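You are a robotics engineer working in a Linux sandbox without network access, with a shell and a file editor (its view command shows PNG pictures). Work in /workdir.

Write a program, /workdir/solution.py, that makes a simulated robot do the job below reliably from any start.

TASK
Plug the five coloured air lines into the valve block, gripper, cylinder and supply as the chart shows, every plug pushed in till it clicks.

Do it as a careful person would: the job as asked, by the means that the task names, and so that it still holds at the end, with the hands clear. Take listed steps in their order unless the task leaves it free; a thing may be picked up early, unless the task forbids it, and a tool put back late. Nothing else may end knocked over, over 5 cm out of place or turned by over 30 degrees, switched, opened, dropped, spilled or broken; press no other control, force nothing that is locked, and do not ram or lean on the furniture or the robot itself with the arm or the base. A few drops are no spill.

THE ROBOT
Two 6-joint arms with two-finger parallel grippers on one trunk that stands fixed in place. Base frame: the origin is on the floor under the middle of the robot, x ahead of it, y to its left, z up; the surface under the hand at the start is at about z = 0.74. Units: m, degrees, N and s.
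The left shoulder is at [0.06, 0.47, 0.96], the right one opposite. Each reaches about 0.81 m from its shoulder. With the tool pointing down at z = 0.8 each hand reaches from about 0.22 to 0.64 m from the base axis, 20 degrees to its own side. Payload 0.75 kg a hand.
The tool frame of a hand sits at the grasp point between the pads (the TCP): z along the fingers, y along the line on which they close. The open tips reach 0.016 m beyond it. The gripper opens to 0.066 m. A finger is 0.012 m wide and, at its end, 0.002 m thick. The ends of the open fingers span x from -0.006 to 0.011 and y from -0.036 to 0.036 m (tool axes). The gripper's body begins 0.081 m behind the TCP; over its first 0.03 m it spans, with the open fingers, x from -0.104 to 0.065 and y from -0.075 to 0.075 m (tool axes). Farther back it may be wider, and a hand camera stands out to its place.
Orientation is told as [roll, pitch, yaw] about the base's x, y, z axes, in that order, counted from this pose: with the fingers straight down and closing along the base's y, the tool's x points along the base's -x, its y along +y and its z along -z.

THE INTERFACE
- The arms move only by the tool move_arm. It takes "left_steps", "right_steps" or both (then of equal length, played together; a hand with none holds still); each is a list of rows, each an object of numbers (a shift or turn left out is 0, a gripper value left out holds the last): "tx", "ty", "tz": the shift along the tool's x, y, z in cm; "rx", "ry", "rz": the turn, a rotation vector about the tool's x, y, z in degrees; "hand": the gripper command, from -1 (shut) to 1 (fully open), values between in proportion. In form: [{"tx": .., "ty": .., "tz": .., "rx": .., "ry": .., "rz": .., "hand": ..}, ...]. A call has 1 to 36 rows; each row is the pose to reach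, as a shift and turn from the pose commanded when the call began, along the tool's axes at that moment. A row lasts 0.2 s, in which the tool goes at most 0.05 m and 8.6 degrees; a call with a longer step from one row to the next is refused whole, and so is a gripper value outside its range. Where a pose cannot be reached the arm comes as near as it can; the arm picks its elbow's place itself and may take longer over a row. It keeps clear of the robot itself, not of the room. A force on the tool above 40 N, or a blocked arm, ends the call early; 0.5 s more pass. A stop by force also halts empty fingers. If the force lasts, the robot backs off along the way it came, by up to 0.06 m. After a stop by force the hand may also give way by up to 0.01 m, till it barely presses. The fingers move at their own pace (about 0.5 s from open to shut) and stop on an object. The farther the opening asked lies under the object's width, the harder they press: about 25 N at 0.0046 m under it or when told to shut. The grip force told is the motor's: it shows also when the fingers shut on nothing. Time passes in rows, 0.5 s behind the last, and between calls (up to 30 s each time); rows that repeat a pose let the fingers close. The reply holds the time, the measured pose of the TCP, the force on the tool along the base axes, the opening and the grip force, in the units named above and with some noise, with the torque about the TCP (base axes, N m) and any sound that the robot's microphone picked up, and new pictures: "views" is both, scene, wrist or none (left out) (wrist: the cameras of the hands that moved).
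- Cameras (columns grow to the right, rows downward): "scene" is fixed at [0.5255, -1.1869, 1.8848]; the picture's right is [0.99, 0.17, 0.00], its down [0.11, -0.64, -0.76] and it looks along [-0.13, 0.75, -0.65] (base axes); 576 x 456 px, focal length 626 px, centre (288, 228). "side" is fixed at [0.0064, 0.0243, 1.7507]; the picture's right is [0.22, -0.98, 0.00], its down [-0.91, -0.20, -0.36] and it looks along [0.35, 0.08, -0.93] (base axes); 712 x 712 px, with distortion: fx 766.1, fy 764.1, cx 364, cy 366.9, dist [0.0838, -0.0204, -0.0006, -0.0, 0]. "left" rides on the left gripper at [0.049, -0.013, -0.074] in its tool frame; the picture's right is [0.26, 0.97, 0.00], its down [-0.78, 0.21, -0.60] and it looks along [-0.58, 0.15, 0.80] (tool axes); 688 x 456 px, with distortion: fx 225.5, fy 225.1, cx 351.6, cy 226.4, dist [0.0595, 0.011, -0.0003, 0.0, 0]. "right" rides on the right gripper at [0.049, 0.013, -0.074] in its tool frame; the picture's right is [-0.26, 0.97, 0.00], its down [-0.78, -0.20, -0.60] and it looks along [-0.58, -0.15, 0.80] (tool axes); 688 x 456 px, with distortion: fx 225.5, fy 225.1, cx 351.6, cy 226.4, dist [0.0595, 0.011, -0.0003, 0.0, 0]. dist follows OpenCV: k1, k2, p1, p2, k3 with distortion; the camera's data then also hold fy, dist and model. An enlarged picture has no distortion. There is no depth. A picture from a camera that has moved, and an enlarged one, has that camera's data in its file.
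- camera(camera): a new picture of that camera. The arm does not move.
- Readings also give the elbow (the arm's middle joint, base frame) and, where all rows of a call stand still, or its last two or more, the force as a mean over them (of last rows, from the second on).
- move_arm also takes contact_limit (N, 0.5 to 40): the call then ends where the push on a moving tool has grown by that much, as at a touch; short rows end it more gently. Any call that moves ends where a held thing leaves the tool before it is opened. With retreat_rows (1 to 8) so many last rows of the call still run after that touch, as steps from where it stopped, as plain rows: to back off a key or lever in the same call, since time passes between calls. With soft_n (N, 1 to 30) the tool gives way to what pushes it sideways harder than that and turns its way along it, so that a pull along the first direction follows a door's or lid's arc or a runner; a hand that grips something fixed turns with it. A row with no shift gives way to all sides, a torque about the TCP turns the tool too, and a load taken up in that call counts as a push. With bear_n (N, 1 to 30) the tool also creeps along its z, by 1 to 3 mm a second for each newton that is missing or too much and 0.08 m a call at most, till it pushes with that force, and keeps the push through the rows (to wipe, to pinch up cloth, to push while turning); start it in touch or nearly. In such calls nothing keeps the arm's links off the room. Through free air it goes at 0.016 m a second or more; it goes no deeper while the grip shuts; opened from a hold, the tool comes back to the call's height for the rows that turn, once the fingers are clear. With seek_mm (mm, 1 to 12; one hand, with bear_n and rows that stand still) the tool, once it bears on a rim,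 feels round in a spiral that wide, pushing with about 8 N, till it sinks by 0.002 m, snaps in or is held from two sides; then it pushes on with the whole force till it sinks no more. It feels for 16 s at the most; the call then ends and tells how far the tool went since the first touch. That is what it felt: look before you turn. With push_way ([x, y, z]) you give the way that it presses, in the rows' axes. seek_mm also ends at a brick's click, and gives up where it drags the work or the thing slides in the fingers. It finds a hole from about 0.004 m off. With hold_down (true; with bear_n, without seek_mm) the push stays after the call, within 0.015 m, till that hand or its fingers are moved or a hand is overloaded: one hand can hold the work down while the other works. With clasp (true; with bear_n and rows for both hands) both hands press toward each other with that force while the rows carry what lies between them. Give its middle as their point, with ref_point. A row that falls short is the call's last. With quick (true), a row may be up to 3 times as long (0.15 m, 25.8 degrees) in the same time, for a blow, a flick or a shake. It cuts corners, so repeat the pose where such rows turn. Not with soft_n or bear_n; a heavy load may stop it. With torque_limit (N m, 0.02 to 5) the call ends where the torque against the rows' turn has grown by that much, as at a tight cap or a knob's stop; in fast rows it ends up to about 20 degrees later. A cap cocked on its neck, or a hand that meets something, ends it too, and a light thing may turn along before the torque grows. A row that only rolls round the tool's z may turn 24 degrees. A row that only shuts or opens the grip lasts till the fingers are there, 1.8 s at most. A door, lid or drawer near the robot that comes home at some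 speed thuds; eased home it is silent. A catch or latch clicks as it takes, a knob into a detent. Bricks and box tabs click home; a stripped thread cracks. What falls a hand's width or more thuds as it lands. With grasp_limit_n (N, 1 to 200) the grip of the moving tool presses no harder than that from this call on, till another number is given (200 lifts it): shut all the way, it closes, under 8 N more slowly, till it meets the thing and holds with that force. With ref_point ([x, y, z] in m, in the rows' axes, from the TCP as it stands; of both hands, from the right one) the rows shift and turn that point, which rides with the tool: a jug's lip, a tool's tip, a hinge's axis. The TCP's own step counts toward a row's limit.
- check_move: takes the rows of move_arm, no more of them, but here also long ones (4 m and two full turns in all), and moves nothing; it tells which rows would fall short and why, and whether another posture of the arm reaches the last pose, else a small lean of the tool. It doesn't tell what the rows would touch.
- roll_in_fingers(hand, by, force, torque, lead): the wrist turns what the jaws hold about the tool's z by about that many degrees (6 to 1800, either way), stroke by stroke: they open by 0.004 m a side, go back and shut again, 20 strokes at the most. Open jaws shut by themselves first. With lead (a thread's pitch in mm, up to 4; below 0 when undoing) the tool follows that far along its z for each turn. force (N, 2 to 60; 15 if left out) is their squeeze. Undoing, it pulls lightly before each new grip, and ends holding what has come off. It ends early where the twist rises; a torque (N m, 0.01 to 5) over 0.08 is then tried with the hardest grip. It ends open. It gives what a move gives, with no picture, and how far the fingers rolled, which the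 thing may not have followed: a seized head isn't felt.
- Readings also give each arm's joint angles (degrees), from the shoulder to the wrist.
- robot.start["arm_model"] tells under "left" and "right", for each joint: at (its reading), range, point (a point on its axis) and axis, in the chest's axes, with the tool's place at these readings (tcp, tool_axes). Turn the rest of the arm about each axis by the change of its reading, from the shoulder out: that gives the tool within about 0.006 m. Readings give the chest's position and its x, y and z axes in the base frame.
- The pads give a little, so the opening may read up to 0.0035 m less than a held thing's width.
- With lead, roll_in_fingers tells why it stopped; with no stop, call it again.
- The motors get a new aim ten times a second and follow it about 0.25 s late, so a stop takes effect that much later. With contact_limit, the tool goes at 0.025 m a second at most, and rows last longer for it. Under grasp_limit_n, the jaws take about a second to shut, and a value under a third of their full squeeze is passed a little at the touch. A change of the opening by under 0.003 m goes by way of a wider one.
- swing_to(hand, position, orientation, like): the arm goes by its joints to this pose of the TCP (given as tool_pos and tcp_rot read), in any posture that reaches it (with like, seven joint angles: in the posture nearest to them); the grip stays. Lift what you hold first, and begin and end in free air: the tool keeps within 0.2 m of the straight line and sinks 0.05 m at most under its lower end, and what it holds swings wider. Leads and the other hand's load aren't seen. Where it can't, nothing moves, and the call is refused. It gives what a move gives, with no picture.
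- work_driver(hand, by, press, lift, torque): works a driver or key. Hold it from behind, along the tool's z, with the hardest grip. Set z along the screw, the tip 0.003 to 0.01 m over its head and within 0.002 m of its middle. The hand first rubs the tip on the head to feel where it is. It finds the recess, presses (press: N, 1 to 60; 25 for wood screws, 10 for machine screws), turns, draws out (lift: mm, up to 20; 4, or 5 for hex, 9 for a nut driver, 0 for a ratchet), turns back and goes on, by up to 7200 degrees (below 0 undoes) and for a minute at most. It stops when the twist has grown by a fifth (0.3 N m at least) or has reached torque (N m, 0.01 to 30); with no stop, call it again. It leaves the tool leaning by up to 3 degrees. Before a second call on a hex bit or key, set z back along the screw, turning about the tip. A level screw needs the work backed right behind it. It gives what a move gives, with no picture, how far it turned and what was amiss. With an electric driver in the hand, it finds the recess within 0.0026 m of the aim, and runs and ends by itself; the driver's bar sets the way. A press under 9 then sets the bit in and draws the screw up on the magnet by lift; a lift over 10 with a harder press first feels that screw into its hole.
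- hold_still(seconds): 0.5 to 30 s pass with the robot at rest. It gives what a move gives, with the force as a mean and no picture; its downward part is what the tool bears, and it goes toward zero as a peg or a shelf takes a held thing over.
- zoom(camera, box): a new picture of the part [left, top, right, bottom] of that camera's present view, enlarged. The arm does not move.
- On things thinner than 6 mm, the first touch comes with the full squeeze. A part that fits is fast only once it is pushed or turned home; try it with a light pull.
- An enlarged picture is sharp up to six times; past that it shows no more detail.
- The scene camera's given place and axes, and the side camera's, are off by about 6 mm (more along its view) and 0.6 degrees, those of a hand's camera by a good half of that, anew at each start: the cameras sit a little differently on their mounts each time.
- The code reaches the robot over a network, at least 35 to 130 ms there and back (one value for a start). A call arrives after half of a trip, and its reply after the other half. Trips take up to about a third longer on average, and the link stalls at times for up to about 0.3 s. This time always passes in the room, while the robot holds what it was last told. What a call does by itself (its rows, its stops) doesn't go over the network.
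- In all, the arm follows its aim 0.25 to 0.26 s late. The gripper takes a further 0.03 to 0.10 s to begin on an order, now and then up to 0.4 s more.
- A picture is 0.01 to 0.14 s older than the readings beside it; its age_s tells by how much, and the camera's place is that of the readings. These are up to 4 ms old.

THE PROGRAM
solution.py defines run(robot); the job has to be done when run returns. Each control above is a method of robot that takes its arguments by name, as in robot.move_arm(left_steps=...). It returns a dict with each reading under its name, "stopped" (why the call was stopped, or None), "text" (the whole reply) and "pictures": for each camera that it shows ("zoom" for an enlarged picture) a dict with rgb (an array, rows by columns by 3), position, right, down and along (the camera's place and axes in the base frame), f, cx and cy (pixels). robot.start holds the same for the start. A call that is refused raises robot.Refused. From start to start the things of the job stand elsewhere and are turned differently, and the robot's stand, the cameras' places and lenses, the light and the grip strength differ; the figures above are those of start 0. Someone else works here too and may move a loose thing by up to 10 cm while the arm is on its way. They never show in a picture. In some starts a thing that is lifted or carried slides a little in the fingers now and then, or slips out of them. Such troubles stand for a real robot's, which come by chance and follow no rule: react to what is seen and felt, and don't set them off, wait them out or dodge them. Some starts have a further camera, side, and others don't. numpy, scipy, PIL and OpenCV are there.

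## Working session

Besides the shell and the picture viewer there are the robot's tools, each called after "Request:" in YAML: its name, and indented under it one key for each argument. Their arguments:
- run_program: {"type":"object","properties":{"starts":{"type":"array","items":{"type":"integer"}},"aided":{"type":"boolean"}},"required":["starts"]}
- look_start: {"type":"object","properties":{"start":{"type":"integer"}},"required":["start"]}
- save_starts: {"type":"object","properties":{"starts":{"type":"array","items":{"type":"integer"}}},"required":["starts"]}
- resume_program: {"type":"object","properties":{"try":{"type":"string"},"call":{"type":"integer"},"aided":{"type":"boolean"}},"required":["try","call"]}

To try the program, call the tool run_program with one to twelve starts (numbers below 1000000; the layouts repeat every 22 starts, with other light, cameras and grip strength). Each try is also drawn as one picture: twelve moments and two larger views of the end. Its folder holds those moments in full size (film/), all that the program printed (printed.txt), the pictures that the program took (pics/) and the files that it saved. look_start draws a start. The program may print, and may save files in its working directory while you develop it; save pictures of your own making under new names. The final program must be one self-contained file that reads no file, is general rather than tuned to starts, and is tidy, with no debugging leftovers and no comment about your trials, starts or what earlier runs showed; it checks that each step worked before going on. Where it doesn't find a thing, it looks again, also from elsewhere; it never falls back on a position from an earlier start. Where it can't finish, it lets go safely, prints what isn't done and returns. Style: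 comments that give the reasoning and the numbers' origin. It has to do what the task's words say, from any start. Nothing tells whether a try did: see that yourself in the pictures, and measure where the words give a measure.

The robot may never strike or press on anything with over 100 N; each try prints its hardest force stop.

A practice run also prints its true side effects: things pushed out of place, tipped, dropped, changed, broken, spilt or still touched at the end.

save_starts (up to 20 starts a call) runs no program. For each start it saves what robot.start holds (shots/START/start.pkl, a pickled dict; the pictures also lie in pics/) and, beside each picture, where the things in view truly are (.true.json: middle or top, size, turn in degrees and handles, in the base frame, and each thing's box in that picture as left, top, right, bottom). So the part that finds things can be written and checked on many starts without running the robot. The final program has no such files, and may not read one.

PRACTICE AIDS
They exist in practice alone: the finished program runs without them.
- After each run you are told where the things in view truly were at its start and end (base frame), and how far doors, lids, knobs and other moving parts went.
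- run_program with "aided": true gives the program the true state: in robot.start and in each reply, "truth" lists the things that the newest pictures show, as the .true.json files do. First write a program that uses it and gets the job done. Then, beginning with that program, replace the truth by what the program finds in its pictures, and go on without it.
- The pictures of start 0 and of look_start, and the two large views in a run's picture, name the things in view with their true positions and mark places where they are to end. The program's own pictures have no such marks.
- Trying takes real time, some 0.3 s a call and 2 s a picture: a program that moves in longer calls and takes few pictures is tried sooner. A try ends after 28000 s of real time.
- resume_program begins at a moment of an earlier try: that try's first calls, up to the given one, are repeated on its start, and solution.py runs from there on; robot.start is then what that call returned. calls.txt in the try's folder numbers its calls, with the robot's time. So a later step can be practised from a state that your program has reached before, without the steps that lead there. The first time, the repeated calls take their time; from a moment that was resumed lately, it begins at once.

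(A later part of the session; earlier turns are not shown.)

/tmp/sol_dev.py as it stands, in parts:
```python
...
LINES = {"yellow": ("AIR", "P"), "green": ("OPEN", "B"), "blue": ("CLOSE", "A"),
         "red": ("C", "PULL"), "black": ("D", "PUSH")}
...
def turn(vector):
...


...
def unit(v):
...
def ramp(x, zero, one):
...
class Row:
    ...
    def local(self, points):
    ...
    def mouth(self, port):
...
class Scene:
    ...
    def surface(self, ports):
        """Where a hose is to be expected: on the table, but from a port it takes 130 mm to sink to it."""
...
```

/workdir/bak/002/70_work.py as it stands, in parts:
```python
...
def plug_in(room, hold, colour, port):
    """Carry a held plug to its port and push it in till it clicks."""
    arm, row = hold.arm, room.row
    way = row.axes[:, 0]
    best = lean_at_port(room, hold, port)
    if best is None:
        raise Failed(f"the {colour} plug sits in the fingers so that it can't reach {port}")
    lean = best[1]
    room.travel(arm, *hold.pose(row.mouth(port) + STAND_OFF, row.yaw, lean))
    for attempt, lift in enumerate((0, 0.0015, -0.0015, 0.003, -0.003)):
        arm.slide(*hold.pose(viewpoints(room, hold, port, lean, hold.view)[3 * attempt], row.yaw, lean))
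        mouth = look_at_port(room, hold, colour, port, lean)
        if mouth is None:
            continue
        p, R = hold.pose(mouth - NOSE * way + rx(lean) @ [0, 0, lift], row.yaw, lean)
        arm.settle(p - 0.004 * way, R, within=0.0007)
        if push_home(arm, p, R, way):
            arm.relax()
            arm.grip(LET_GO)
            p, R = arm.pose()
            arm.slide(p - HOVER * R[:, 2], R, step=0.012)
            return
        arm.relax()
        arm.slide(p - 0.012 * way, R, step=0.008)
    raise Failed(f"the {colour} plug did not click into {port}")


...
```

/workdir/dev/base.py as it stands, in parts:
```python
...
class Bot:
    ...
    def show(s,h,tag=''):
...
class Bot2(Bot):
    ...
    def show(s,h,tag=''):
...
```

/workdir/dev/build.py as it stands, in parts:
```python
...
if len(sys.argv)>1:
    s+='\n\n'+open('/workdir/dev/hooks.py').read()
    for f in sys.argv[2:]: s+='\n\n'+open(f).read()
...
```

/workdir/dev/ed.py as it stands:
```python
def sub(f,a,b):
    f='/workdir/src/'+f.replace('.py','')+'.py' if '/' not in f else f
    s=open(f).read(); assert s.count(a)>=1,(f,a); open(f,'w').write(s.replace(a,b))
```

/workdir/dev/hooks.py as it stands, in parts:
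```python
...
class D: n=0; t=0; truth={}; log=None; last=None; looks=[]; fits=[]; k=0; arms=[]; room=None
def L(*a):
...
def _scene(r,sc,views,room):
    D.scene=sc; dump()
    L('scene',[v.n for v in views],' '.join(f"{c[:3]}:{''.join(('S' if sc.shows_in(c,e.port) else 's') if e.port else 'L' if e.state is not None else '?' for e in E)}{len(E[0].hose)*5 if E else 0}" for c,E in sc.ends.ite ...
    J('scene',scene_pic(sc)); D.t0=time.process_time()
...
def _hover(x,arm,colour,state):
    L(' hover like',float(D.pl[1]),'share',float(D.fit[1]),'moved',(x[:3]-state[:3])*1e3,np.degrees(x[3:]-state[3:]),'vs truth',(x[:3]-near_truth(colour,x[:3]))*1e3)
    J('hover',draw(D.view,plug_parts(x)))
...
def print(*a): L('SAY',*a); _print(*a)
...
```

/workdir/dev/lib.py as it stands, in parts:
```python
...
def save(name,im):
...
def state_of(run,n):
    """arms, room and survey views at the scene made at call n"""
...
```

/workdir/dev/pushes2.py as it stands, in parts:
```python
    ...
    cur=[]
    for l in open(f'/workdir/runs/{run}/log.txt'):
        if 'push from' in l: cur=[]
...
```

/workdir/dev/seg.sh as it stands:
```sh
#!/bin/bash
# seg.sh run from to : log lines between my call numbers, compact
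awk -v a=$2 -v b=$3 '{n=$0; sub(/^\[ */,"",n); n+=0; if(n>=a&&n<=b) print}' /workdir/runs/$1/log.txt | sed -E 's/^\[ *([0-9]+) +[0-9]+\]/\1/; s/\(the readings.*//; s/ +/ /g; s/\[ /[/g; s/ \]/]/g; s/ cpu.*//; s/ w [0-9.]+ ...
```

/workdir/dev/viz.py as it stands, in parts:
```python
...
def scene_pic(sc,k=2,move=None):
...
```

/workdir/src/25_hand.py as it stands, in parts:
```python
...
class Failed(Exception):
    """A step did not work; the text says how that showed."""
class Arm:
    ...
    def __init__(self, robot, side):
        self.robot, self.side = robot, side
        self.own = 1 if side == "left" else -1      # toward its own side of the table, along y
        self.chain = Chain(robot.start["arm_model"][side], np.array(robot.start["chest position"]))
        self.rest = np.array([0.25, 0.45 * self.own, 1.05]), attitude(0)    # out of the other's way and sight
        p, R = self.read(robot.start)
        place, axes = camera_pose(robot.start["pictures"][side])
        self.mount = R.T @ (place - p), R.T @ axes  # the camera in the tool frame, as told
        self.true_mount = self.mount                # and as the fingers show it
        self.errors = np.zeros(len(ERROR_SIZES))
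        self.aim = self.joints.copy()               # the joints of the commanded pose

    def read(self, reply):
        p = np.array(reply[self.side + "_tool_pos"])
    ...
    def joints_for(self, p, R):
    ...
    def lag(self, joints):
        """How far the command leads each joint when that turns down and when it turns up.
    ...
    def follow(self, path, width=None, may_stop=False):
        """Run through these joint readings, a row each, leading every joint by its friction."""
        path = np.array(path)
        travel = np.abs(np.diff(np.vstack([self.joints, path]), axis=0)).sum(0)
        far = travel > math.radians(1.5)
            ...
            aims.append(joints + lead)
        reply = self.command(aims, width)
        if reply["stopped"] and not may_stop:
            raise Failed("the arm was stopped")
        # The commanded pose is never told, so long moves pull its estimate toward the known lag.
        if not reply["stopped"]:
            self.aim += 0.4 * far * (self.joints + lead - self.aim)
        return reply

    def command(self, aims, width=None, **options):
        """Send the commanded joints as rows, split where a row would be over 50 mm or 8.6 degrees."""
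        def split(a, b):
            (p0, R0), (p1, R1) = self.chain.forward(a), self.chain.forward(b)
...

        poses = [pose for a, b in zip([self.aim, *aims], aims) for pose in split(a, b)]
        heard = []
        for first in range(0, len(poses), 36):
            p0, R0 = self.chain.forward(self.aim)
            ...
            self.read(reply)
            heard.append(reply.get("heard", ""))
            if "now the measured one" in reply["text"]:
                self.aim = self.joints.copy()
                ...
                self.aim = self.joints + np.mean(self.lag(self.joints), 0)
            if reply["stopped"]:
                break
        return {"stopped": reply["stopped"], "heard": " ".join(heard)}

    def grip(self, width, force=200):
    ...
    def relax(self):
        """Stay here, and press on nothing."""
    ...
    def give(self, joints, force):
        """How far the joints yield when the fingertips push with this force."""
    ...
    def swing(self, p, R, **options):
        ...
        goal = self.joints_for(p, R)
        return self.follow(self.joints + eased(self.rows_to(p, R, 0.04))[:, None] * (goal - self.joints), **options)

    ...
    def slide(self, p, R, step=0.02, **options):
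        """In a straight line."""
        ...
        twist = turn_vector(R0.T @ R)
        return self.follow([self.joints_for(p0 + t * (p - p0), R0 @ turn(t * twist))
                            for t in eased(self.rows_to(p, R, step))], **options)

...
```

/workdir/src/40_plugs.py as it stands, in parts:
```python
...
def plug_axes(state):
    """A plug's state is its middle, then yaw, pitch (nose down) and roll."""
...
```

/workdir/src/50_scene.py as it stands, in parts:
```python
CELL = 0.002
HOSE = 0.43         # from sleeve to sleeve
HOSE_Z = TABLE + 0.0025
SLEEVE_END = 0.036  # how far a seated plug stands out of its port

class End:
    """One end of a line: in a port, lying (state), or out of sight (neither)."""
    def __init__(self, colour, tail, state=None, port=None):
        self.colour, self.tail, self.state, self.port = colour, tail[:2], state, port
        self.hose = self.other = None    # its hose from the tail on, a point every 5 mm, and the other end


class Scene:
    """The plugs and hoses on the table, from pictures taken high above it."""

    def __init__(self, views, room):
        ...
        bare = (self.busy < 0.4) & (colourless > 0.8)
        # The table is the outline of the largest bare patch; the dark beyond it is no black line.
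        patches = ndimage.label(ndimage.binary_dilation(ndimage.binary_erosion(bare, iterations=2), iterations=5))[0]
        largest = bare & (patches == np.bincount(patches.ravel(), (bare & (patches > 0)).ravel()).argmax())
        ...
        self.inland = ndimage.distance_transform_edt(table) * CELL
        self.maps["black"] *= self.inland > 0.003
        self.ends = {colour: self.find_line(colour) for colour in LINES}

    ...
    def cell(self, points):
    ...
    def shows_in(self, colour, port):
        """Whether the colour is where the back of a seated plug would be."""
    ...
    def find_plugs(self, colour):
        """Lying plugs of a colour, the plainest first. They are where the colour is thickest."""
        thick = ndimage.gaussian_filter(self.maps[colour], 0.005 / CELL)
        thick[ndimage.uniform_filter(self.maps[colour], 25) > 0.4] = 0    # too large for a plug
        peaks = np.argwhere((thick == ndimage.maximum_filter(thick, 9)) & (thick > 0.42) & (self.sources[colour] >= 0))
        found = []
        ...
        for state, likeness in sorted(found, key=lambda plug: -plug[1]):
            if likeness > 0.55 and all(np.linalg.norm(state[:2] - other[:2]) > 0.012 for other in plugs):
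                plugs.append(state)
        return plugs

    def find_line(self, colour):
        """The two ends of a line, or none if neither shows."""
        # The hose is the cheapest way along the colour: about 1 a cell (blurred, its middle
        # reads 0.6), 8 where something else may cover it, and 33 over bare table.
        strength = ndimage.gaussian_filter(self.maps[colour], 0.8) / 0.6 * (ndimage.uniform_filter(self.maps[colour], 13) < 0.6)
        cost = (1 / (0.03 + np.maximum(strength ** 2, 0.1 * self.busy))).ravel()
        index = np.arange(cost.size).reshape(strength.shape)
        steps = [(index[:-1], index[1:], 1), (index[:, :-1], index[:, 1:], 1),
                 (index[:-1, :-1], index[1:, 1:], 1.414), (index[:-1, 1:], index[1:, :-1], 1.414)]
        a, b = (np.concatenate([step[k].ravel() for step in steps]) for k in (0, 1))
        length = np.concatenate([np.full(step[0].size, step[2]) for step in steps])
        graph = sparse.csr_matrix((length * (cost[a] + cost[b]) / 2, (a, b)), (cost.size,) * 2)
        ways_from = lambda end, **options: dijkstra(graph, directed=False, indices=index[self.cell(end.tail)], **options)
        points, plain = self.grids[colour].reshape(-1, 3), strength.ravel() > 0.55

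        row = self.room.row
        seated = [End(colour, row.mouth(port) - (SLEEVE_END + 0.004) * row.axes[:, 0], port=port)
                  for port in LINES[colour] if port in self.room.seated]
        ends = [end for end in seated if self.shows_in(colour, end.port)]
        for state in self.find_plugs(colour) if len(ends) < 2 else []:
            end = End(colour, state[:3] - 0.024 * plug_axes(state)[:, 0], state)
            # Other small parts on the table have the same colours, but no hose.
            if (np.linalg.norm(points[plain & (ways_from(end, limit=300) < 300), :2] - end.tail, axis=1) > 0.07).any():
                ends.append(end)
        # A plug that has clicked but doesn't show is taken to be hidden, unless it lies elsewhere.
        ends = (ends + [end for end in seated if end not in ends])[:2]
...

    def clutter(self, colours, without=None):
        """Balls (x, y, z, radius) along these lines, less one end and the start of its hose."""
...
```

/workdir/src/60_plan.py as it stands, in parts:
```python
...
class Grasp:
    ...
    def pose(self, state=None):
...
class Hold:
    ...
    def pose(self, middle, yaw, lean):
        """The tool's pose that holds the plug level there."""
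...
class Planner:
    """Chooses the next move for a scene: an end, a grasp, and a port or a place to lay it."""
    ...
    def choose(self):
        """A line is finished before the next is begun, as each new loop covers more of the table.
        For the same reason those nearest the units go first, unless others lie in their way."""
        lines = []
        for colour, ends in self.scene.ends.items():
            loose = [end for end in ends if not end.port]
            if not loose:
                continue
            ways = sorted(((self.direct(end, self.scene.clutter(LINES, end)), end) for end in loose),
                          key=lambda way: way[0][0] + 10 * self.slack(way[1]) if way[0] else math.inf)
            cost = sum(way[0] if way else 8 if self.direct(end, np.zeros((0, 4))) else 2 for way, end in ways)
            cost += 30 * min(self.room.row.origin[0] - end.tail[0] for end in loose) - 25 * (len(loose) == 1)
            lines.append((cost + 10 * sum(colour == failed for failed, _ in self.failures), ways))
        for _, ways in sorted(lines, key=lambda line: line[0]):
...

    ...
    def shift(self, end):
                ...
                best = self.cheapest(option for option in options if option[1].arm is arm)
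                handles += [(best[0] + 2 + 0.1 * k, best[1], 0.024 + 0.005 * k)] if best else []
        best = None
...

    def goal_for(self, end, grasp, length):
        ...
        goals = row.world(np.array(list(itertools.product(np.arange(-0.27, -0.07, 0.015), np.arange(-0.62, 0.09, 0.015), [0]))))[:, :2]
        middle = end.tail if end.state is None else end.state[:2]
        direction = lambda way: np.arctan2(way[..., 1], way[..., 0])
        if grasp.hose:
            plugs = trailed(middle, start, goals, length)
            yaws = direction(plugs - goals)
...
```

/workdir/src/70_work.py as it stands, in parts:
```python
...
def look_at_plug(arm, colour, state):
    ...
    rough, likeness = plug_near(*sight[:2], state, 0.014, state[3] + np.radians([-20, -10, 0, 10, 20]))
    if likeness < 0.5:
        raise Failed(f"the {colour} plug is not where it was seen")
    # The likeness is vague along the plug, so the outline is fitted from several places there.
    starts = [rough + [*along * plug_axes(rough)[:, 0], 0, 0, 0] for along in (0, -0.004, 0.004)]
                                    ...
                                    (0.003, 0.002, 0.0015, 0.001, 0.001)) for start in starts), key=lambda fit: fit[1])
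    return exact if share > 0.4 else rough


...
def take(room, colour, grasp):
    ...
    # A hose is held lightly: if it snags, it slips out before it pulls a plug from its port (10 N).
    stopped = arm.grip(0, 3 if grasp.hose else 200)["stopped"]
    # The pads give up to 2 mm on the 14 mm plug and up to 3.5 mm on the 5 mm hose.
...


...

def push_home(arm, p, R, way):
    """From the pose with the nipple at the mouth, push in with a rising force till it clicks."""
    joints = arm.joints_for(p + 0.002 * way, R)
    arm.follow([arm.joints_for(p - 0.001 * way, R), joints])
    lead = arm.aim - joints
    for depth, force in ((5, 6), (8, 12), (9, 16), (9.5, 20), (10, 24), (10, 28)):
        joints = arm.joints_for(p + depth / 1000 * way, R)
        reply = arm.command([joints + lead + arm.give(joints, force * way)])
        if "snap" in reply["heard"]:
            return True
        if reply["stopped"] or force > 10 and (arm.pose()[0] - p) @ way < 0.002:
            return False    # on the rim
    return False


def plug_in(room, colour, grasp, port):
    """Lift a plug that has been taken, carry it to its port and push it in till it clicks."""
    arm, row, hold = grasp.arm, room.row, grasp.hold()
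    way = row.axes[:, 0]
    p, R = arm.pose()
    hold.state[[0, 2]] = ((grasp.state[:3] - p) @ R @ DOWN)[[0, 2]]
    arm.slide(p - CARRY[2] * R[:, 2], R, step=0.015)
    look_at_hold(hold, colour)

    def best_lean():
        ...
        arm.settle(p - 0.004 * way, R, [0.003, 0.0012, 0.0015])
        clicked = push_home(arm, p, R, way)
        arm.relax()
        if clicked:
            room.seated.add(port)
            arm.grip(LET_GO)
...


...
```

View /workdir/v/a.png

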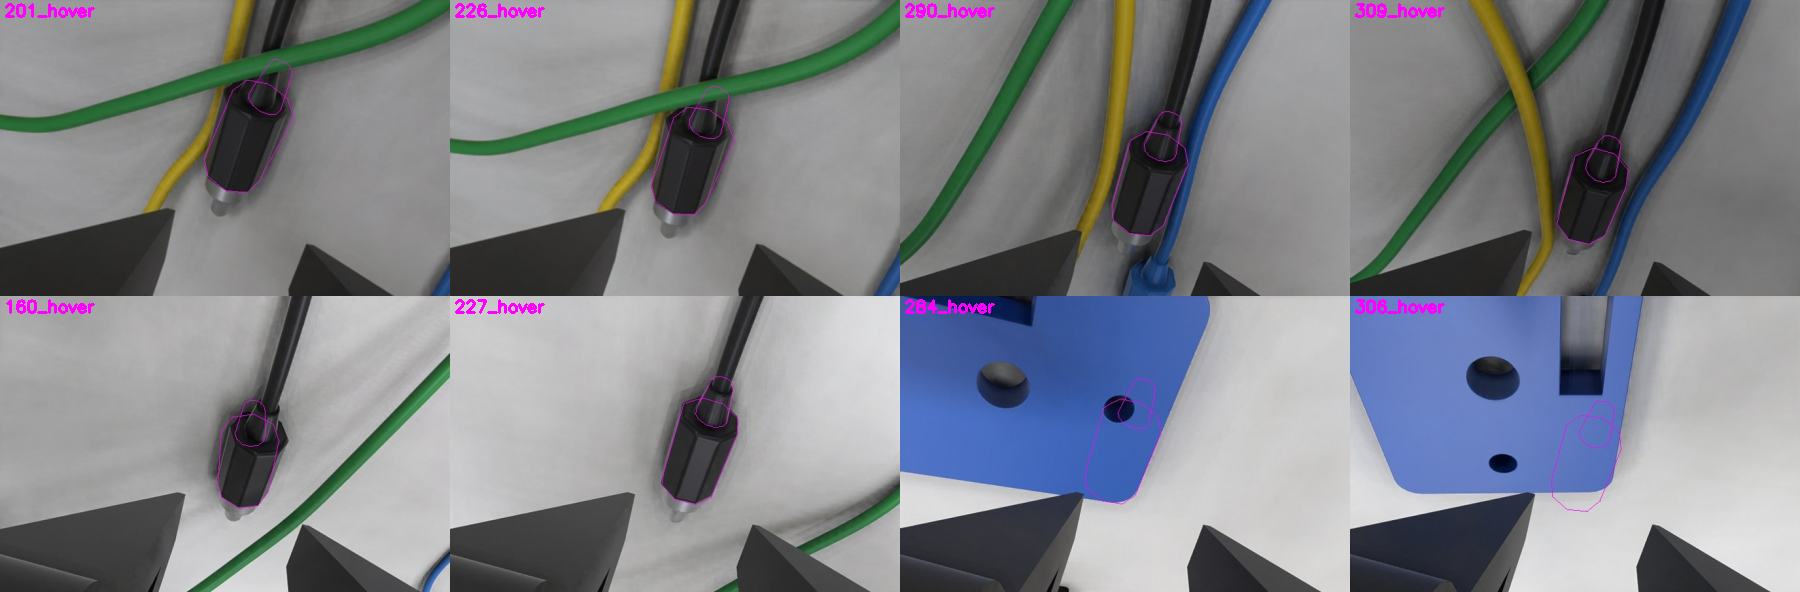

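```bash
cd /workdir/dev; python3 - <<'EOF'
from ed import sub
sub('50_scene','''        self.hose = self.other = None    # its hose from the tail on, a point every 5 mm, and the other end
''','''        self.hose = self.other = None    # its hose from the tail on, a point every 5 mm, and the other end
        self.overhang = 0.0              # how much of the line hangs beyond the table's edge there
''')
sub('50_scene','''        self.maps["black"] *= self.inland > 0.003
''','''        for image in self.maps.values():
            image *= self.inland > 0.003
            image *= ~ndimage.maximum_filter(ndimage.uniform_filter(image, 25) > 0.55, 27)    # too large for a line
''')
sub('50_scene','''        # The table is the outline of the largest bare patch; the dark beyond it is no black line.
''','''        # The table is the outline of the largest bare patch. What shows beyond it doesn't lie on it.
''')
sub('50_scene','''        thick[ndimage.uniform_filter(self.maps[colour], 25) > 0.4] = 0    # too large for a plug
''','')
sub('50_scene','''            if likeness > 0.55 and all(np.linalg.norm(state[:2] - other[:2]) > 0.012 for other in plugs):
''','''            new = all(np.linalg.norm(state[:2] - other[:2]) > 0.012 for other in plugs)
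            if likeness > 0.55 and new and self.inland[self.cell(state)] > 0.004:
''')
s=open('/workdir/src/50_scene.py').read()
a=s.index('    def find_line('); b=s.index('    def clutter(')
s=s[:a]+'''    def find_line(self, colour):
        """The two ends of a line, or none if it doesn't show."""
        row, tracer = self.room.row, Tracer(self, colour)
        seated = [End(colour, row.mouth(port) - (SLEEVE_END + 0.004) * row.axes[:, 0], port=port)
                  for port in LINES[colour] if port in self.room.seated]
        ends = [end for end in seated if self.shows_in(colour, end.port)]
        for state in self.find_plugs(colour) if len(ends) < 2 else []:
            end = End(colour, state[:3] - 0.024 * plug_axes(state)[:, 0], state)
            # Other small parts on the table have the same colours, but no hose.
            if np.linalg.norm(tracer.far_end(end.tail) - end.tail) > 0.07 and not (ends and tracer.way(ends[0].tail, end.tail) is None):
                ends.append(end)
        # A plug that has clicked but doesn't show is taken to be hidden, unless it lies elsewhere.
        ends = (ends + [end for end in seated if end not in ends])[:2]
        while len(ends) < 2:
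            ends.append(End(colour, tracer.far_end(ends[0].tail if ends else tracer.seed)))
        hose = tracer.way(ends[0].tail, ends[1].tail, math.inf)
        if len(hose) < 30 and ends[0].state is None and not ends[0].port:
            return []
        ends[0].hose, ends[0].other, ends[1].hose, ends[1].other = hose, ends[1], hose[::-1], ends[0]
        for end in ends:
            if end.state is None and self.inland[self.cell(end.tail)] < 0.012:
                end.overhang = max(HOSE - 0.005 * len(hose), 0.005)
        return ends

'''+s[b:]
a=s.index('class Scene:')
s=s[:a]+'''class Tracer:
    """Follows a hose over a scene's map of its colour, as the cheapest way: a cell costs about 1
    on the hose, 8 where something else may cover it, and 33 over bare table."""

    def __init__(self, scene, colour):
        image = scene.maps[colour]
        # Blurred, the middle of a hose reads 0.6; a patch over 26 mm wide is no hose.
        strength = ndimage.gaussian_filter(image, 0.8) / 0.6 * (ndimage.uniform_filter(image, 13) < 0.6)
        cost = (1 / (0.03 + np.maximum(strength ** 2, 0.1 * scene.busy))).ravel()
        index = np.arange(cost.size).reshape(image.shape)
        steps = [(index[:-1], index[1:], 1), (index[:, :-1], index[:, 1:], 1),
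                 (index[:-1, :-1], index[1:, 1:], 1.414), (index[:-1, 1:], index[1:, :-1], 1.414)]
        a, b = (np.concatenate([step[k].ravel() for step in steps]) for k in (0, 1))
        length = np.concatenate([np.full(step[0].size, step[2]) for step in steps])
        self.graph = sparse.csr_matrix((length * (cost[a] + cost[b]) / 2, (a, b)), (cost.size,) * 2)
        self.node = lambda point: index[scene.cell(point)]
        self.points, self.plain = scene.grids[colour].reshape(-1, 3), strength.ravel() > 0.55
        pieces = ndimage.label(strength > 0.55, np.ones((3, 3)))[0].ravel()
        self.seed = self.points[(pieces == np.bincount(pieces, self.plain).argmax()).argmax()]    # on the longest piece

    def far_end(self, start):
        """The last plain bit of hose that can be followed to from a point."""
        total = dijkstra(self.graph, directed=False, indices=self.node(start), limit=2 * HOSE / CELL)
        total[np.isinf(total) | ~self.plain] = 0
        return self.points[total.argmax(), :2] if total.any() else start[:2]

    def way(self, start, end, limit=6 * HOSE / CELL):
        """The hose between two points, a point every 5 mm; None if they are not joined."""
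        total, before = dijkstra(self.graph, directed=False, indices=self.node(start), limit=limit, return_predecessors=True)
        nodes = [self.node(end)]
        self.total = total[nodes[0]]
        if np.isinf(total[nodes[0]]):
            return None
        while before[nodes[-1]] >= 0:
            nodes.append(before[nodes[-1]])
        points = ndimage.gaussian_filter1d(self.points[nodes[::-1]], 1.5, axis=0, mode="nearest")
        walked = np.append(0, np.cumsum(np.linalg.norm(np.diff(points, axis=0), axis=1)))
        return np.column_stack([np.interp(np.arange(0, walked[-1] + 0.002, 0.005), walked, axis) for axis in points.T])


'''+s[a:]
open('/workdir/src/50_scene.py','w').write(s)

sub('60_plan','''        For the same reason those nearest the units go first, unless others lie in their way."""
        lines = []
''','''        For the same reason those nearest the units go first, unless others lie in their way.
        Before all that comes an end that hangs over the edge: given slack, it would run off the
        table and take other lines with it."""
        for end in itertools.chain(*self.scene.ends.values()):
            shift = end.overhang and self.shift(end)
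            if shift:
                return end, *shift
        lines = []
''')
sub('60_plan','''            lines.append((cost + 10''','''            cost -= 20 * ramp(min(self.scene.inland[self.scene.cell(end.tail)] for end in loose), 0.025, 0.015)    # about to fall
            lines.append((cost + 10''')
sub('60_plan','''handles += [(best[0] + 2 + 0.1 * k, best[1], 0.024 + 0.005 * k)] if best else []''',
'''handles += [(best[0] + 2 + 0.1 * k, best[1], 0.024 + end.overhang + 0.005 * k)] if best else []''')
sub('60_plan','''        middle = end.tail if end.state is None else end.state[:2]
''','''        middle = end.tail if end.state is None else end.state[:2]
        if end.overhang:
            middle = start + length * unit(middle - start)    # as if the table went on
''')

sub('70_work','''    if likeness < 0.5:
        raise Failed(f"the {colour} plug is not where it was seen")
    # The likeness is vague''','''    # The likeness is vague''')
sub('70_work','''    return exact if share > 0.4 else rough
''','''    if likeness < (0.5 if share > 0.4 else 0.8):    # the corner of some larger part reaches 0.75
        raise Failed(f"the {colour} plug is not where it was seen")
    return exact if share > 0.4 else rough
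''')
s=open('/workdir/src/70_work.py').read()
a=s.index('def push_home('); b=s.index('def plug_in(')
s=s[:a]+'''def push_home(arm, p, R, way):
    """From just before the pose with the nipple at the mouth, push in with a rising force till
    it clicks. Friction lets the joints follow unevenly, so the aim is moved against any drift."""
    depth = lambda: (arm.pose()[0] - p) @ way
    drift = lambda: arm.pose()[0] - p - depth() * way
    aim, arm.clicked = p.copy(), False
    for approaches_left in (2, 1, 0):
        arm.follow([arm.joints_for(aim + ahead * way, R) for ahead in (-0.001, 0.002)])
        if np.linalg.norm(drift()) < 0.0014 or depth() > 0.0012 or not approaches_left:
            break
        aim -= 0.6 * drift()
        arm.slide(aim - 0.005 * way, R)
    lead = arm.aim - arm.joints_for(aim + 0.002 * way, R)
    for ahead, force in ((5, 6), (8, 12), (9, 16), (9.5, 20), (10, 24), (10, 27), (10, 29)):
        aim -= 0.6 * drift()
        joints = arm.joints_for(aim + ahead / 1000 * way, R)
        stopped = arm.command([joints + lead + arm.give(joints, force * way)])
        if arm.clicked or stopped or force > 10 and depth() < 0.002:    # the last: on the rim
            break
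    arm.relax()
    return arm.clicked


'''+s[b:]
open('/workdir/src/70_work.py','w').write(s)
sub('70_work','''        clicked = push_home(arm, p, R, way)
        arm.relax()
        if clicked:
''','''        if push_home(arm, p, R, way):
''')
sub('70_work','''            reply = arm.command([joints + lead + arm.give(joints, force * way)])
            if reply["stopped"] or "snap" in reply["heard"]:
                break
''','''            if arm.command([joints + lead + arm.give(joints, force * way)]):
                break
''')
sub('70_work','''arm.grip(0, 3 if grasp.hose else 200)["stopped"]''','''arm.grip(0, 3 if grasp.hose else 200)''')
sub('25_hand','''        reply = self.command(aims, width)
        if reply["stopped"] and not may_stop:
            raise Failed("the arm was stopped")
        # The commanded pose is never told, so long moves pull its estimate toward the known lag.
        if not reply["stopped"]:
            self.aim += 0.4 * far * (self.joints + lead - self.aim)
        return reply
''','''        stopped = self.command(aims, width)
        if not stopped:
            # The commanded pose is never told, so long moves pull its estimate toward the known lag.
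            self.aim += 0.4 * far * (self.joints + lead - self.aim)
        elif not may_stop:
            raise Failed("the plug slipped out" if "left the tool" in stopped else "the arm was stopped")
''')
sub('25_hand','''split where a row would be over 50 mm or 8.6 degrees."""''','''split where a row would be over 50 mm or 8.6 degrees.
        Gives why the arm was stopped, or None."""''')
sub('25_hand','''        heard = []
''','')
sub('25_hand','''            heard.append(reply.get("heard", ""))
''','''            self.clicked |= "snap" in reply.get("heard", "")
''')
sub('25_hand','''            if reply["stopped"]:
                break
        return {"stopped": reply["stopped"], "heard": " ".join(heard)}
''','''            if reply["stopped"]:
                return reply["stopped"]
        return None
''')
sub('25_hand','''        self.aim = self.joints.copy()               # the joints of the commanded pose
''','''        self.aim = self.joints.copy()               # the joints of the commanded pose
        self.clicked = False                        # whether a latch was heard since this was reset
''')
sub('25_hand','''        return self.follow(self.joints + eased''','''        self.follow(self.joints + eased''')
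sub('25_hand','''        return self.follow([self.joints_for(p0 + t * (p - p0), R0 @ turn(t * twist))
                            for t in''','''        self.follow([self.joints_for(p0 + t * (p - p0), R0 @ turn(t * twist))
                     for t in''')
sub('/workdir/dev/hooks.py',"L(' hover like',float(D.pl[1]),'share',float(D.fit[1])","L(' hover like',float(D.pl[1]),'share',float(max(f[1] for f in D.fits[-3:]))")
sub('/workdir/dev/hooks.py',"'L' if e.state is not None else '?'","'L' if e.state is not None else 'H' if e.overhang else '?'")
EOF
grep -n 'reply\|stopped' ../src/[3-8]*.py; cat > t_scene.py <<'EOF'
from lib import *
import re
T=[]
_w=Tracer.way
def w(s,*a):
    r=_w(s,*a)
    if len(a)>2: T.append(s.total)
    return r
Tracer.way=w
for run in sys.argv[1:]:
    run,_,sel=run.partition(':')
    for l in open(f'/workdir/runs/{run}/log.txt'):
        if ' scene ' not in l: continue
        n=int(l[1:].split()[0])
        if sel and str(n) not in sel.split(','): continue
        arms,room,views=state_of(run,n); T.clear(); sc=Scene(views,room)
        new=' '.join(f"{c[:3]}:{''.join(('S' if sc.shows_in(c,e.port) else 's') if e.port else 'L' if e.state is not None else 'H' if e.overhang else '?' for e in E)}{len(E[0].hose)*5 if E else 0}" for c,E in sc.ends.items())
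        old=l.split('] ')[-1].strip(); same=re.sub(r'\d','',old)==re.sub(r'\d','',new)
        if not same or sel or max(T)>600: print(run,n,new,np.round(T),'' if same else '<- '+old,flush=True)
        if sel:
            m=Planner(sc,arms,[]).choose(); save(f's{n}',scene_pic(sc,2,m))
EOF
time python3 t_scene.py 022_start38:44,157,280,380,576
```

```text
../src/70_work.py:89:    stopped = arm.grip(0, 3 if grasp.hose else 200)
../src/70_work.py:91:    if stopped or abs(arm.width - (0.0035 if grasp.hose else 0.0133)) > 0.0022:
../src/70_work.py:121:        stopped = arm.command([joints + lead + arm.give(joints, force * way)])
../src/70_work.py:122:        if arm.clicked or stopped or force > 10 and depth() < 0.002:    # the last: on the rim
022_start38 44 yel:LL435 gre:LL435 blu:LH430 red:LL435 bla:LL80 [192. 286. 247. 283. 372.] <- yel:LL435 gre:LL435 blu:LL435 red:LL435 bla:LL435
022_start38 157 yel:LL435 gre:SS425 blu:LH345 red:LL435 bla:SL430 [190. 493. 197. 274. 257.] <- yel:LL435 gre:SS425 blu:LL405 red:LL435 bla:SL430
022_start38 280 yel:0 gre:SS430 blu:SH285 red:0 bla:SS435 [  5. 566. 210.   8. 367.] <- yel:0 gre:SS430 blu:SL1010 red:0 bla:SS435
022_start38 380 yel:0 gre:SS430 blu:SH285 red:0 bla:SS435 [  6. 659. 235.   6. 350.] <- yel:0 gre:SS430 blu:SL390 red:0 bla:SS435
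022_start38 576 yel:0 gre:SS430 blu:SH280 red:0 bla:SS435 [  0. 451. 234.   4. 379.] <- yel:0 gre:SS430 blu:SL255 red:0 bla:SS435
real	0m10.442s
user	0m9.819s
sys	0m0.597s
```

```bash
cd /workdir/dev; python3 mo.py ../v/a.png 2 900 ../v/s{44,157,280,576}.png
```

```text
(no output)
```

View /workdir/v/a.png

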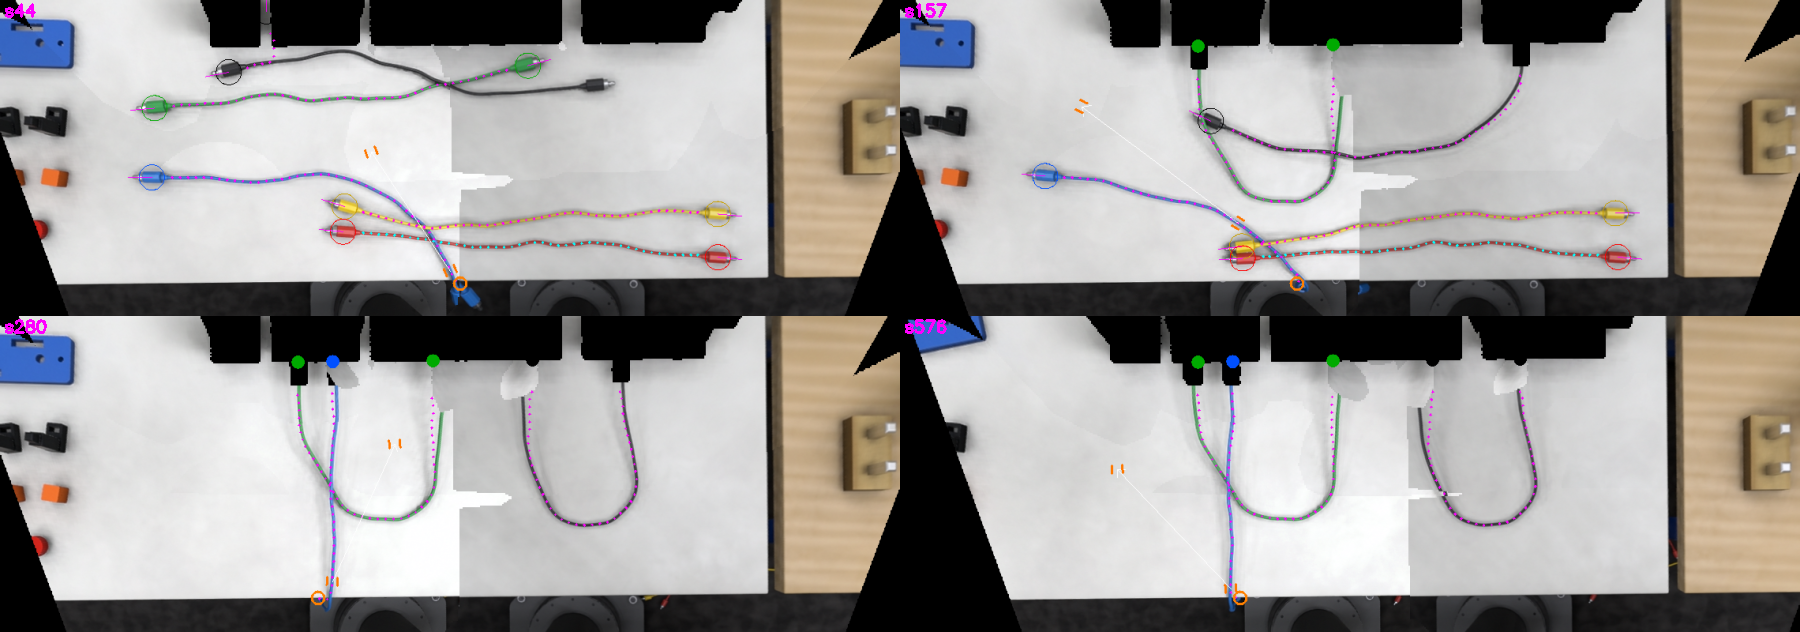

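```bash
cd /workdir/dev; python3 - <<'EOF'
from ed import sub
sub('50_scene','''        for image in self.maps.values():
''','''        behind, aside = np.moveaxis(room.row.local(self.surface([]))[..., :2], -1, 0)
        self.maps["black"] *= (behind < 0) | (np.abs(aside + 0.28) > 0.33)    # the units have black plates
        for image in self.maps.values():
''')
sub('50_scene','''tracer.far_end(end.tail) - end.tail) > 0.07 and not (ends and tracer.way(ends[0].tail, end.tail) is None):
''','''tracer.far_end(end.tail, 300) - end.tail) > 0.07 and not (ends and tracer.way(ends[0].tail, end.tail) is None):
''')
sub('50_scene','''    def far_end(self, start):''','''    def far_end(self, start, limit=2 * HOSE / CELL):''')
sub('50_scene','''indices=self.node(start), limit=2 * HOSE / CELL)''','''indices=self.node(start), limit=limit)''')
sub('60_plan','''            middle = start + length * unit(middle - start)    # as if the table went on
''','''            middle = middle + (end.overhang + 0.024) * unit(middle - end.hose[10, :2])    # as if the table went on
''')
EOF
time python3 t_scene.py 022_start38:44,157,280 $(cd ../runs; ls -d 022_start{22,23,27,31,32,36,43} 014_start{2,3,4,6,7,11})
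```

```text
022_start38 44 yel:LL435 gre:LL435 blu:LH430 red:LL435 bla:LL435 [192. 286. 247. 283. 155.] <- yel:LL435 gre:LL435 blu:LL435 red:LL435 bla:LL435
022_start38 157 yel:LL435 gre:SS425 blu:LH345 red:LL435 bla:SL430 [190. 493. 197. 274. 257.] <- yel:LL435 gre:SS425 blu:LL405 red:LL435 bla:SL430
022_start38 280 yel:0 gre:SS430 blu:SH285 red:0 bla:SS435 [  5. 566. 210.   8. 367.] <- yel:0 gre:SS430 blu:SL1010 red:0 bla:SS435
014_start11 507 yel:SS435 gre:SL430 blu:SS420 red:SS430 bla:SS305 [716. 430. 446. 372. 454.] 
014_start11 545 yel:SS435 gre:SS425 blu:SS415 red:SS430 bla:SS330 [836. 496. 491. 338. 452.] 
014_start2 104 yel:LL430 gre:SS430 blu:LL430 red:LL430 bla:L?465 [213. 389. 190. 435. 283.] <- yel:LL430 gre:SS430 blu:LL430 red:LL430 bla:LL425
014_start2 476 yel:SL430 gre:SS430 blu:SS430 red:SL430 bla:SS425 [400. 610. 378. 349. 362.] 
014_start2 714 yel:SL425 gre:Ss465 blu:SS410 red:SS435 bla:SS425 [330. 743. 463. 388. 362.] 
014_start3 475 yel:SS430 gre:SL430 blu:SS440 red:SS430 bla:SS165 [464. 622. 387. 293. 254.] 
014_start3 492 yel:SS430 gre:SL425 blu:SS440 red:SS430 bla:SS165 [459. 663. 379. 298. 253.] 
014_start3 645 yel:SS430 gre:SL415 blu:SS435 red:SS430 bla:SS165 [449. 614. 360. 293. 259.] 
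014_start4 392 yel:SS430 gre:SL430 blu:SS435 red:SS425 bla:SS435 [612. 450. 338. 393. 407.] 
014_start6 205 yel:SS430 gre:SS430 blu:LL430 red:LL430 bla:S?475 [337. 515. 262. 246. 281.] <- yel:SS430 gre:SS430 blu:LL430 red:LL430 bla:SL430
014_start6 318 yel:SS430 gre:SS430 blu:SL430 red:LL430 bla:SS430 [385. 615. 280. 219. 330.] 
014_start7 104 yel:LL430 gre:SS180 blu:LL430 red:LL430 bla:LL430 [221. 797. 262. 200. 193.] 
022_start23 311 yel:SS430 gre:SS435 blu:SL425 red:SS435 bla:SS370 [397. 437. 684. 318. 275.] 
022_start27 137 yel:SS430 gre:SL430 blu:LL430 red:LL430 bla:LL430 [613. 426. 234. 212. 254.] 
022_start32 359 yel:SS430 gre:SS430 blu:SS430 red:SS430 bla:SS265 [462. 635. 378. 346. 426.] 
022_start36 342 yel:SS435 gre:SS430 blu:SS430 red:SS430 bla:SS420 [452. 671. 428. 404. 400.] 
real	5m30.065s
user	5m19.466s
sys	0m7.591s
```

```bash
cd /workdir/dev; python3 - <<'EOF'
from ed import sub
s=open('/workdir/src/50_scene.py').read()
a=s.index('    def far_end('); b=s.index('class Scene:')
s=s[:a]+'''    def spread(self, start, limit):
        return dijkstra(self.graph, directed=False, indices=self.node(start), limit=limit, return_predecessors=True)

    def far_end(self, start, limit=JOINED):
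        """Where the hose that begins at a point is last seen: the longest way that is not too dear."""
        total, before = self.spread(start, limit)
        reached = np.flatnonzero(before >= 0)
        steps = np.linalg.norm(self.points[reached] - self.points[before[reached]], axis=1)
        length = dijkstra(sparse.csr_matrix((steps, (before[reached], reached)), self.graph.shape), indices=self.node(start))
        return self.points[reached[(length[reached] / CELL - 0.2 * total[reached]).argmax()], :2]

    def joins(self, start, end):
        return self.spread(start, JOINED)[0][self.node(end)] < JOINED

    def way(self, start, end):
        """The hose between two points, a point every 5 mm."""
        before, nodes = self.spread(start, math.inf)[1], [self.node(end)]
        while before[nodes[-1]] >= 0:
            nodes.append(before[nodes[-1]])
        points = ndimage.gaussian_filter1d(self.points[nodes[::-1]], 1.5, axis=0, mode="nearest")
        walked = np.append(0, np.cumsum(np.linalg.norm(np.diff(points, axis=0), axis=1)))
        return np.column_stack([np.interp(np.arange(0, walked[-1] + 0.002, 0.005), walked, axis) for axis in points.T])


'''+s[b:]
open('/workdir/src/50_scene.py','w').write(s)
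sub('50_scene','''SLEEVE_END = 0.036''','''JOINED = 6 * HOSE / CELL    # the most that the way along a whole hose may cost (see Tracer)
SLEEVE_END = 0.036''')
sub('50_scene',"and not (ends and tracer.way(ends[0].tail, end.tail) is None):","and (not ends or tracer.joins(ends[0].tail, end.tail)):")
sub('50_scene',"tracer.way(ends[0].tail, ends[1].tail, math.inf)","tracer.way(ends[0].tail, ends[1].tail)")
sub('50_scene','''        self.points, self.plain = scene.grids[colour].reshape(-1, 3), strength.ravel() > 0.55
''','''        self.points = scene.grids[colour].reshape(-1, 3)
''')
sub('50_scene',"np.bincount(pieces, self.plain)","np.bincount(pieces, pieces > 0)")
s=open('t_scene.py').read()
a=s.index('_w=');b=s.index('for run in')
s=s[:a]+s[b:]
s=s.replace(' or max(T)>600','').replace('np.round(T),','')
open('t_scene.py','w').write(s)
EOF
time python3 t_scene.py 022_start38:44,157,280,380 014_start2:104 014_start6:205; python3 mo.py ../v/a.png 2 900 ../v/s{44,280,104,205}.png
```

```text
022_start38 44 yel:LL435 gre:LL435 blu:LH430 red:LL435 bla:LL435 <- yel:LL435 gre:LL435 blu:LL435 red:LL435 bla:LL435
022_start38 157 yel:LL435 gre:SS425 blu:LH350 red:LL435 bla:SL430 <- yel:LL435 gre:SS425 blu:LL405 red:LL435 bla:SL430
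022_start38 280 yel:0 gre:SS430 blu:SH285 red:0 bla:SS435 <- yel:0 gre:SS430 blu:SL1010 red:0 bla:SS435
022_start38 380 yel:0 gre:SS430 blu:SH285 red:0 bla:SS435 <- yel:0 gre:SS430 blu:SL390 red:0 bla:SS435
014_start2 104 yel:LL430 gre:SS430 blu:LL430 red:L?370 bla:LL425 <- yel:LL430 gre:SS430 blu:LL430 red:LL430 bla:LL425
014_start6 205 yel:SS430 gre:SS430 blu:LL430 red:LL430 bla:SL430 
real	0m12.025s
user	0m12.014s
sys	0m0.495s
```

View /workdir/v/a.png

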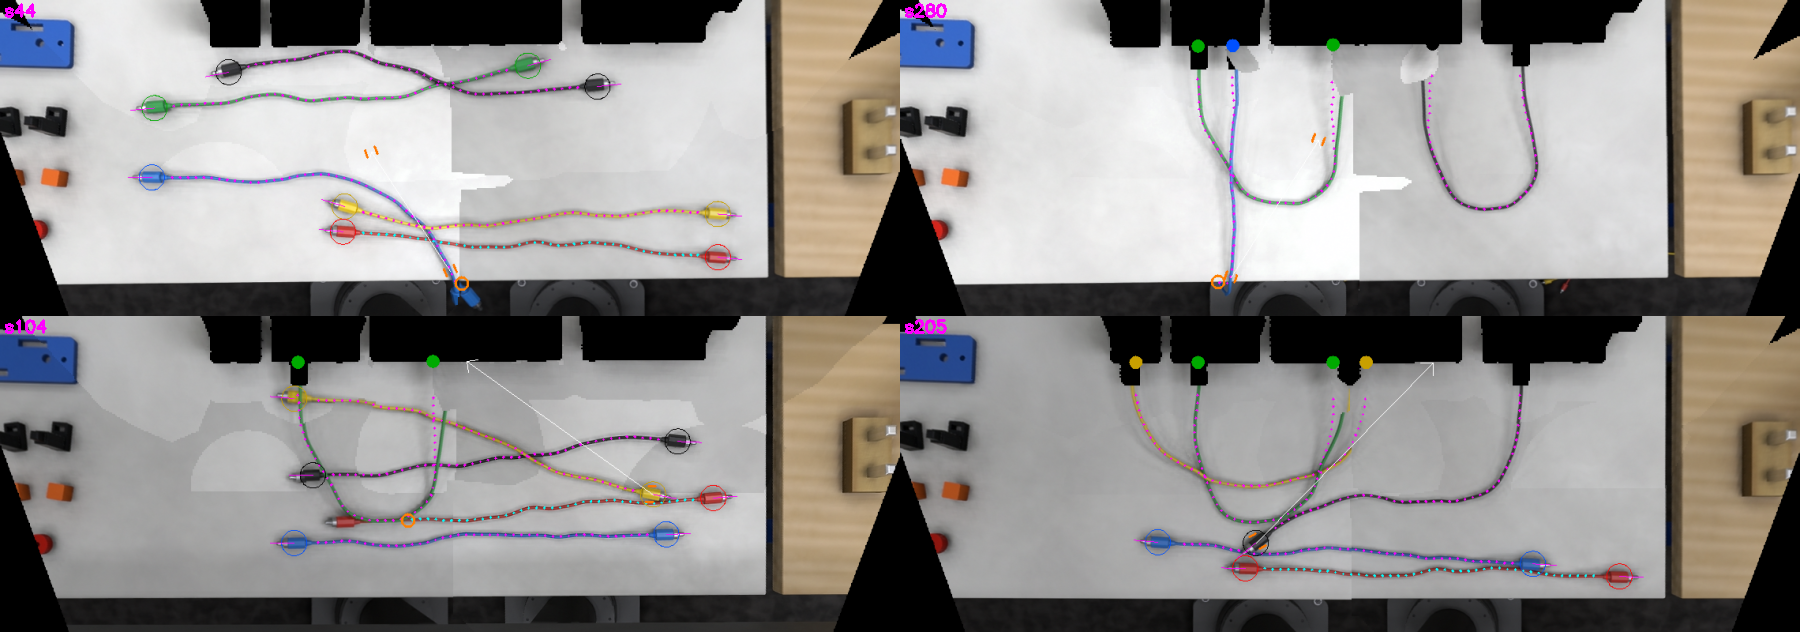

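```bash
cd /workdir/dev; python3 - <<'EOF'
from ed import sub
sub('50_scene',"tracer.far_end(end.tail, 300)","tracer.far_end(end.tail)")
sub('50_scene',"def far_end(self, start, limit=JOINED):","def far_end(self, start):")
sub('50_scene',"total, before = self.spread(start, limit)","total, before = self.spread(start, JOINED)")
EOF
./seg.sh 022_start38 648 780 | grep -v scene | cut -c1-140 | head -40; python3 mo.py ../v/a.png 4 450 $(ls ../runs/022_start38/dbg/*_hose.jpg | tail -4)
```

```text
648 MOVE blue hose left [-262.9 -115.6] 177 t/l [5. 0.] w/a [14. 0.] -> [-225. -110.]
650 grip 24.00 -> 24.20 tip z 292.87 F [4.9 -1.2 4.2]
652 hose moved [-0.1 -1.7 0.] 0.00
654 settle [1.3 0.1 -0.7] F [-5.1 5.3 4.6]
655 settle [0.7 2.1 0.7] F [1.3 -0.5 13.3]
656 STOP stopped in row 1 (left hand): the force on the tool passed its limit at 40 N 
656 grip 0.00 -> 4.80 tip z 1.72 F [-1.1 1.6 5.4]
657 grip 14.00 -> 13.80 tip z 2.01 F [0.3 1.2 2.4]
657 SAY Trying again, as the fingers did not close on the blue hose alone.
659 grip 20.00 -> 19.70 tip z 2.01 F [3. -2.8 -0.4]
669 NO MOVE
678 NO MOVE
687 MOVE blue hose left [-247.5 -115.8] 176 t/l [5. 0.] w/a [14. 0.] -> [-210. -110.]
689 grip 24.00 -> 23.90 tip z 291.67 F [5.1 -1.4 5.2]
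691 hose moved [-0.2 -2.7 0.] 0.00
693 settle [-0.8 0.5 -1.5] F [-1.6 1. 3.]
694 settle [0.7 0.1 1.] F [0.6 0.1 10.3]
695 grip 0.00 -> 5.90 tip z 1.77 F [0.4 1.2 13.7]
696 grip 14.00 -> 14.30 tip z 1.96 F [-1.1 0. -0.9]
696 SAY Trying again, as the fingers did not close on the blue hose alone.
698 grip 20.00 -> 20.10 tip z 2.27 F [-1.2 0.1 -0.7]
708 NO MOVE
717 NO MOVE
726 MOVE blue hose left [-217.9 -116.5] -174 t/l [5. 0.] w/a [14. 0.] -> [-180. -110.]
728 grip 24.00 -> 24.00 tip z 294.16 F [5.1 -0.3 1.7]
730 hose moved [0.5 -4.7 0.] -6.00
732 settle [-0.1 0.1 -0.5] F [-6. 5.1 1.8]
733 settle [-1.1 1. 0.9] F [2.4 -0.5 10.5]
734 grip 0.00 -> 7.00 tip z 1.99 F [-0.3 1.8 8.3]
735 grip 14.00 -> 14.30 tip z 2.19 F [-2.9 3. -0.2]
735 SAY Trying again, as the fingers did not close on the blue hose alone.
737 grip 20.00 -> 20.10 tip z 2.29 F [-3.9 3.3 0.3]
747 NO MOVE
756 NO MOVE
765 MOVE blue hose left [-188.4 -114.9] 6 t/l [5. 0.] w/a [14. 0.] -> [-150. -95.]
767 grip 24.00 -> 24.50 tip z 293.65 F [-0.4 -0.5 -0.8]
769 hose moved [0. 0. 0.] 0.00
770 settle [0.1 1.4 -0.4] F [0.9 -1.4 4.6]
771 settle [1.4 -0.1 1.1] F [-6.8 6.1 7.8]
772 grip 0.00 -> 0.80 tip z 2.08 F [-4.9 3.9 5.1]
```

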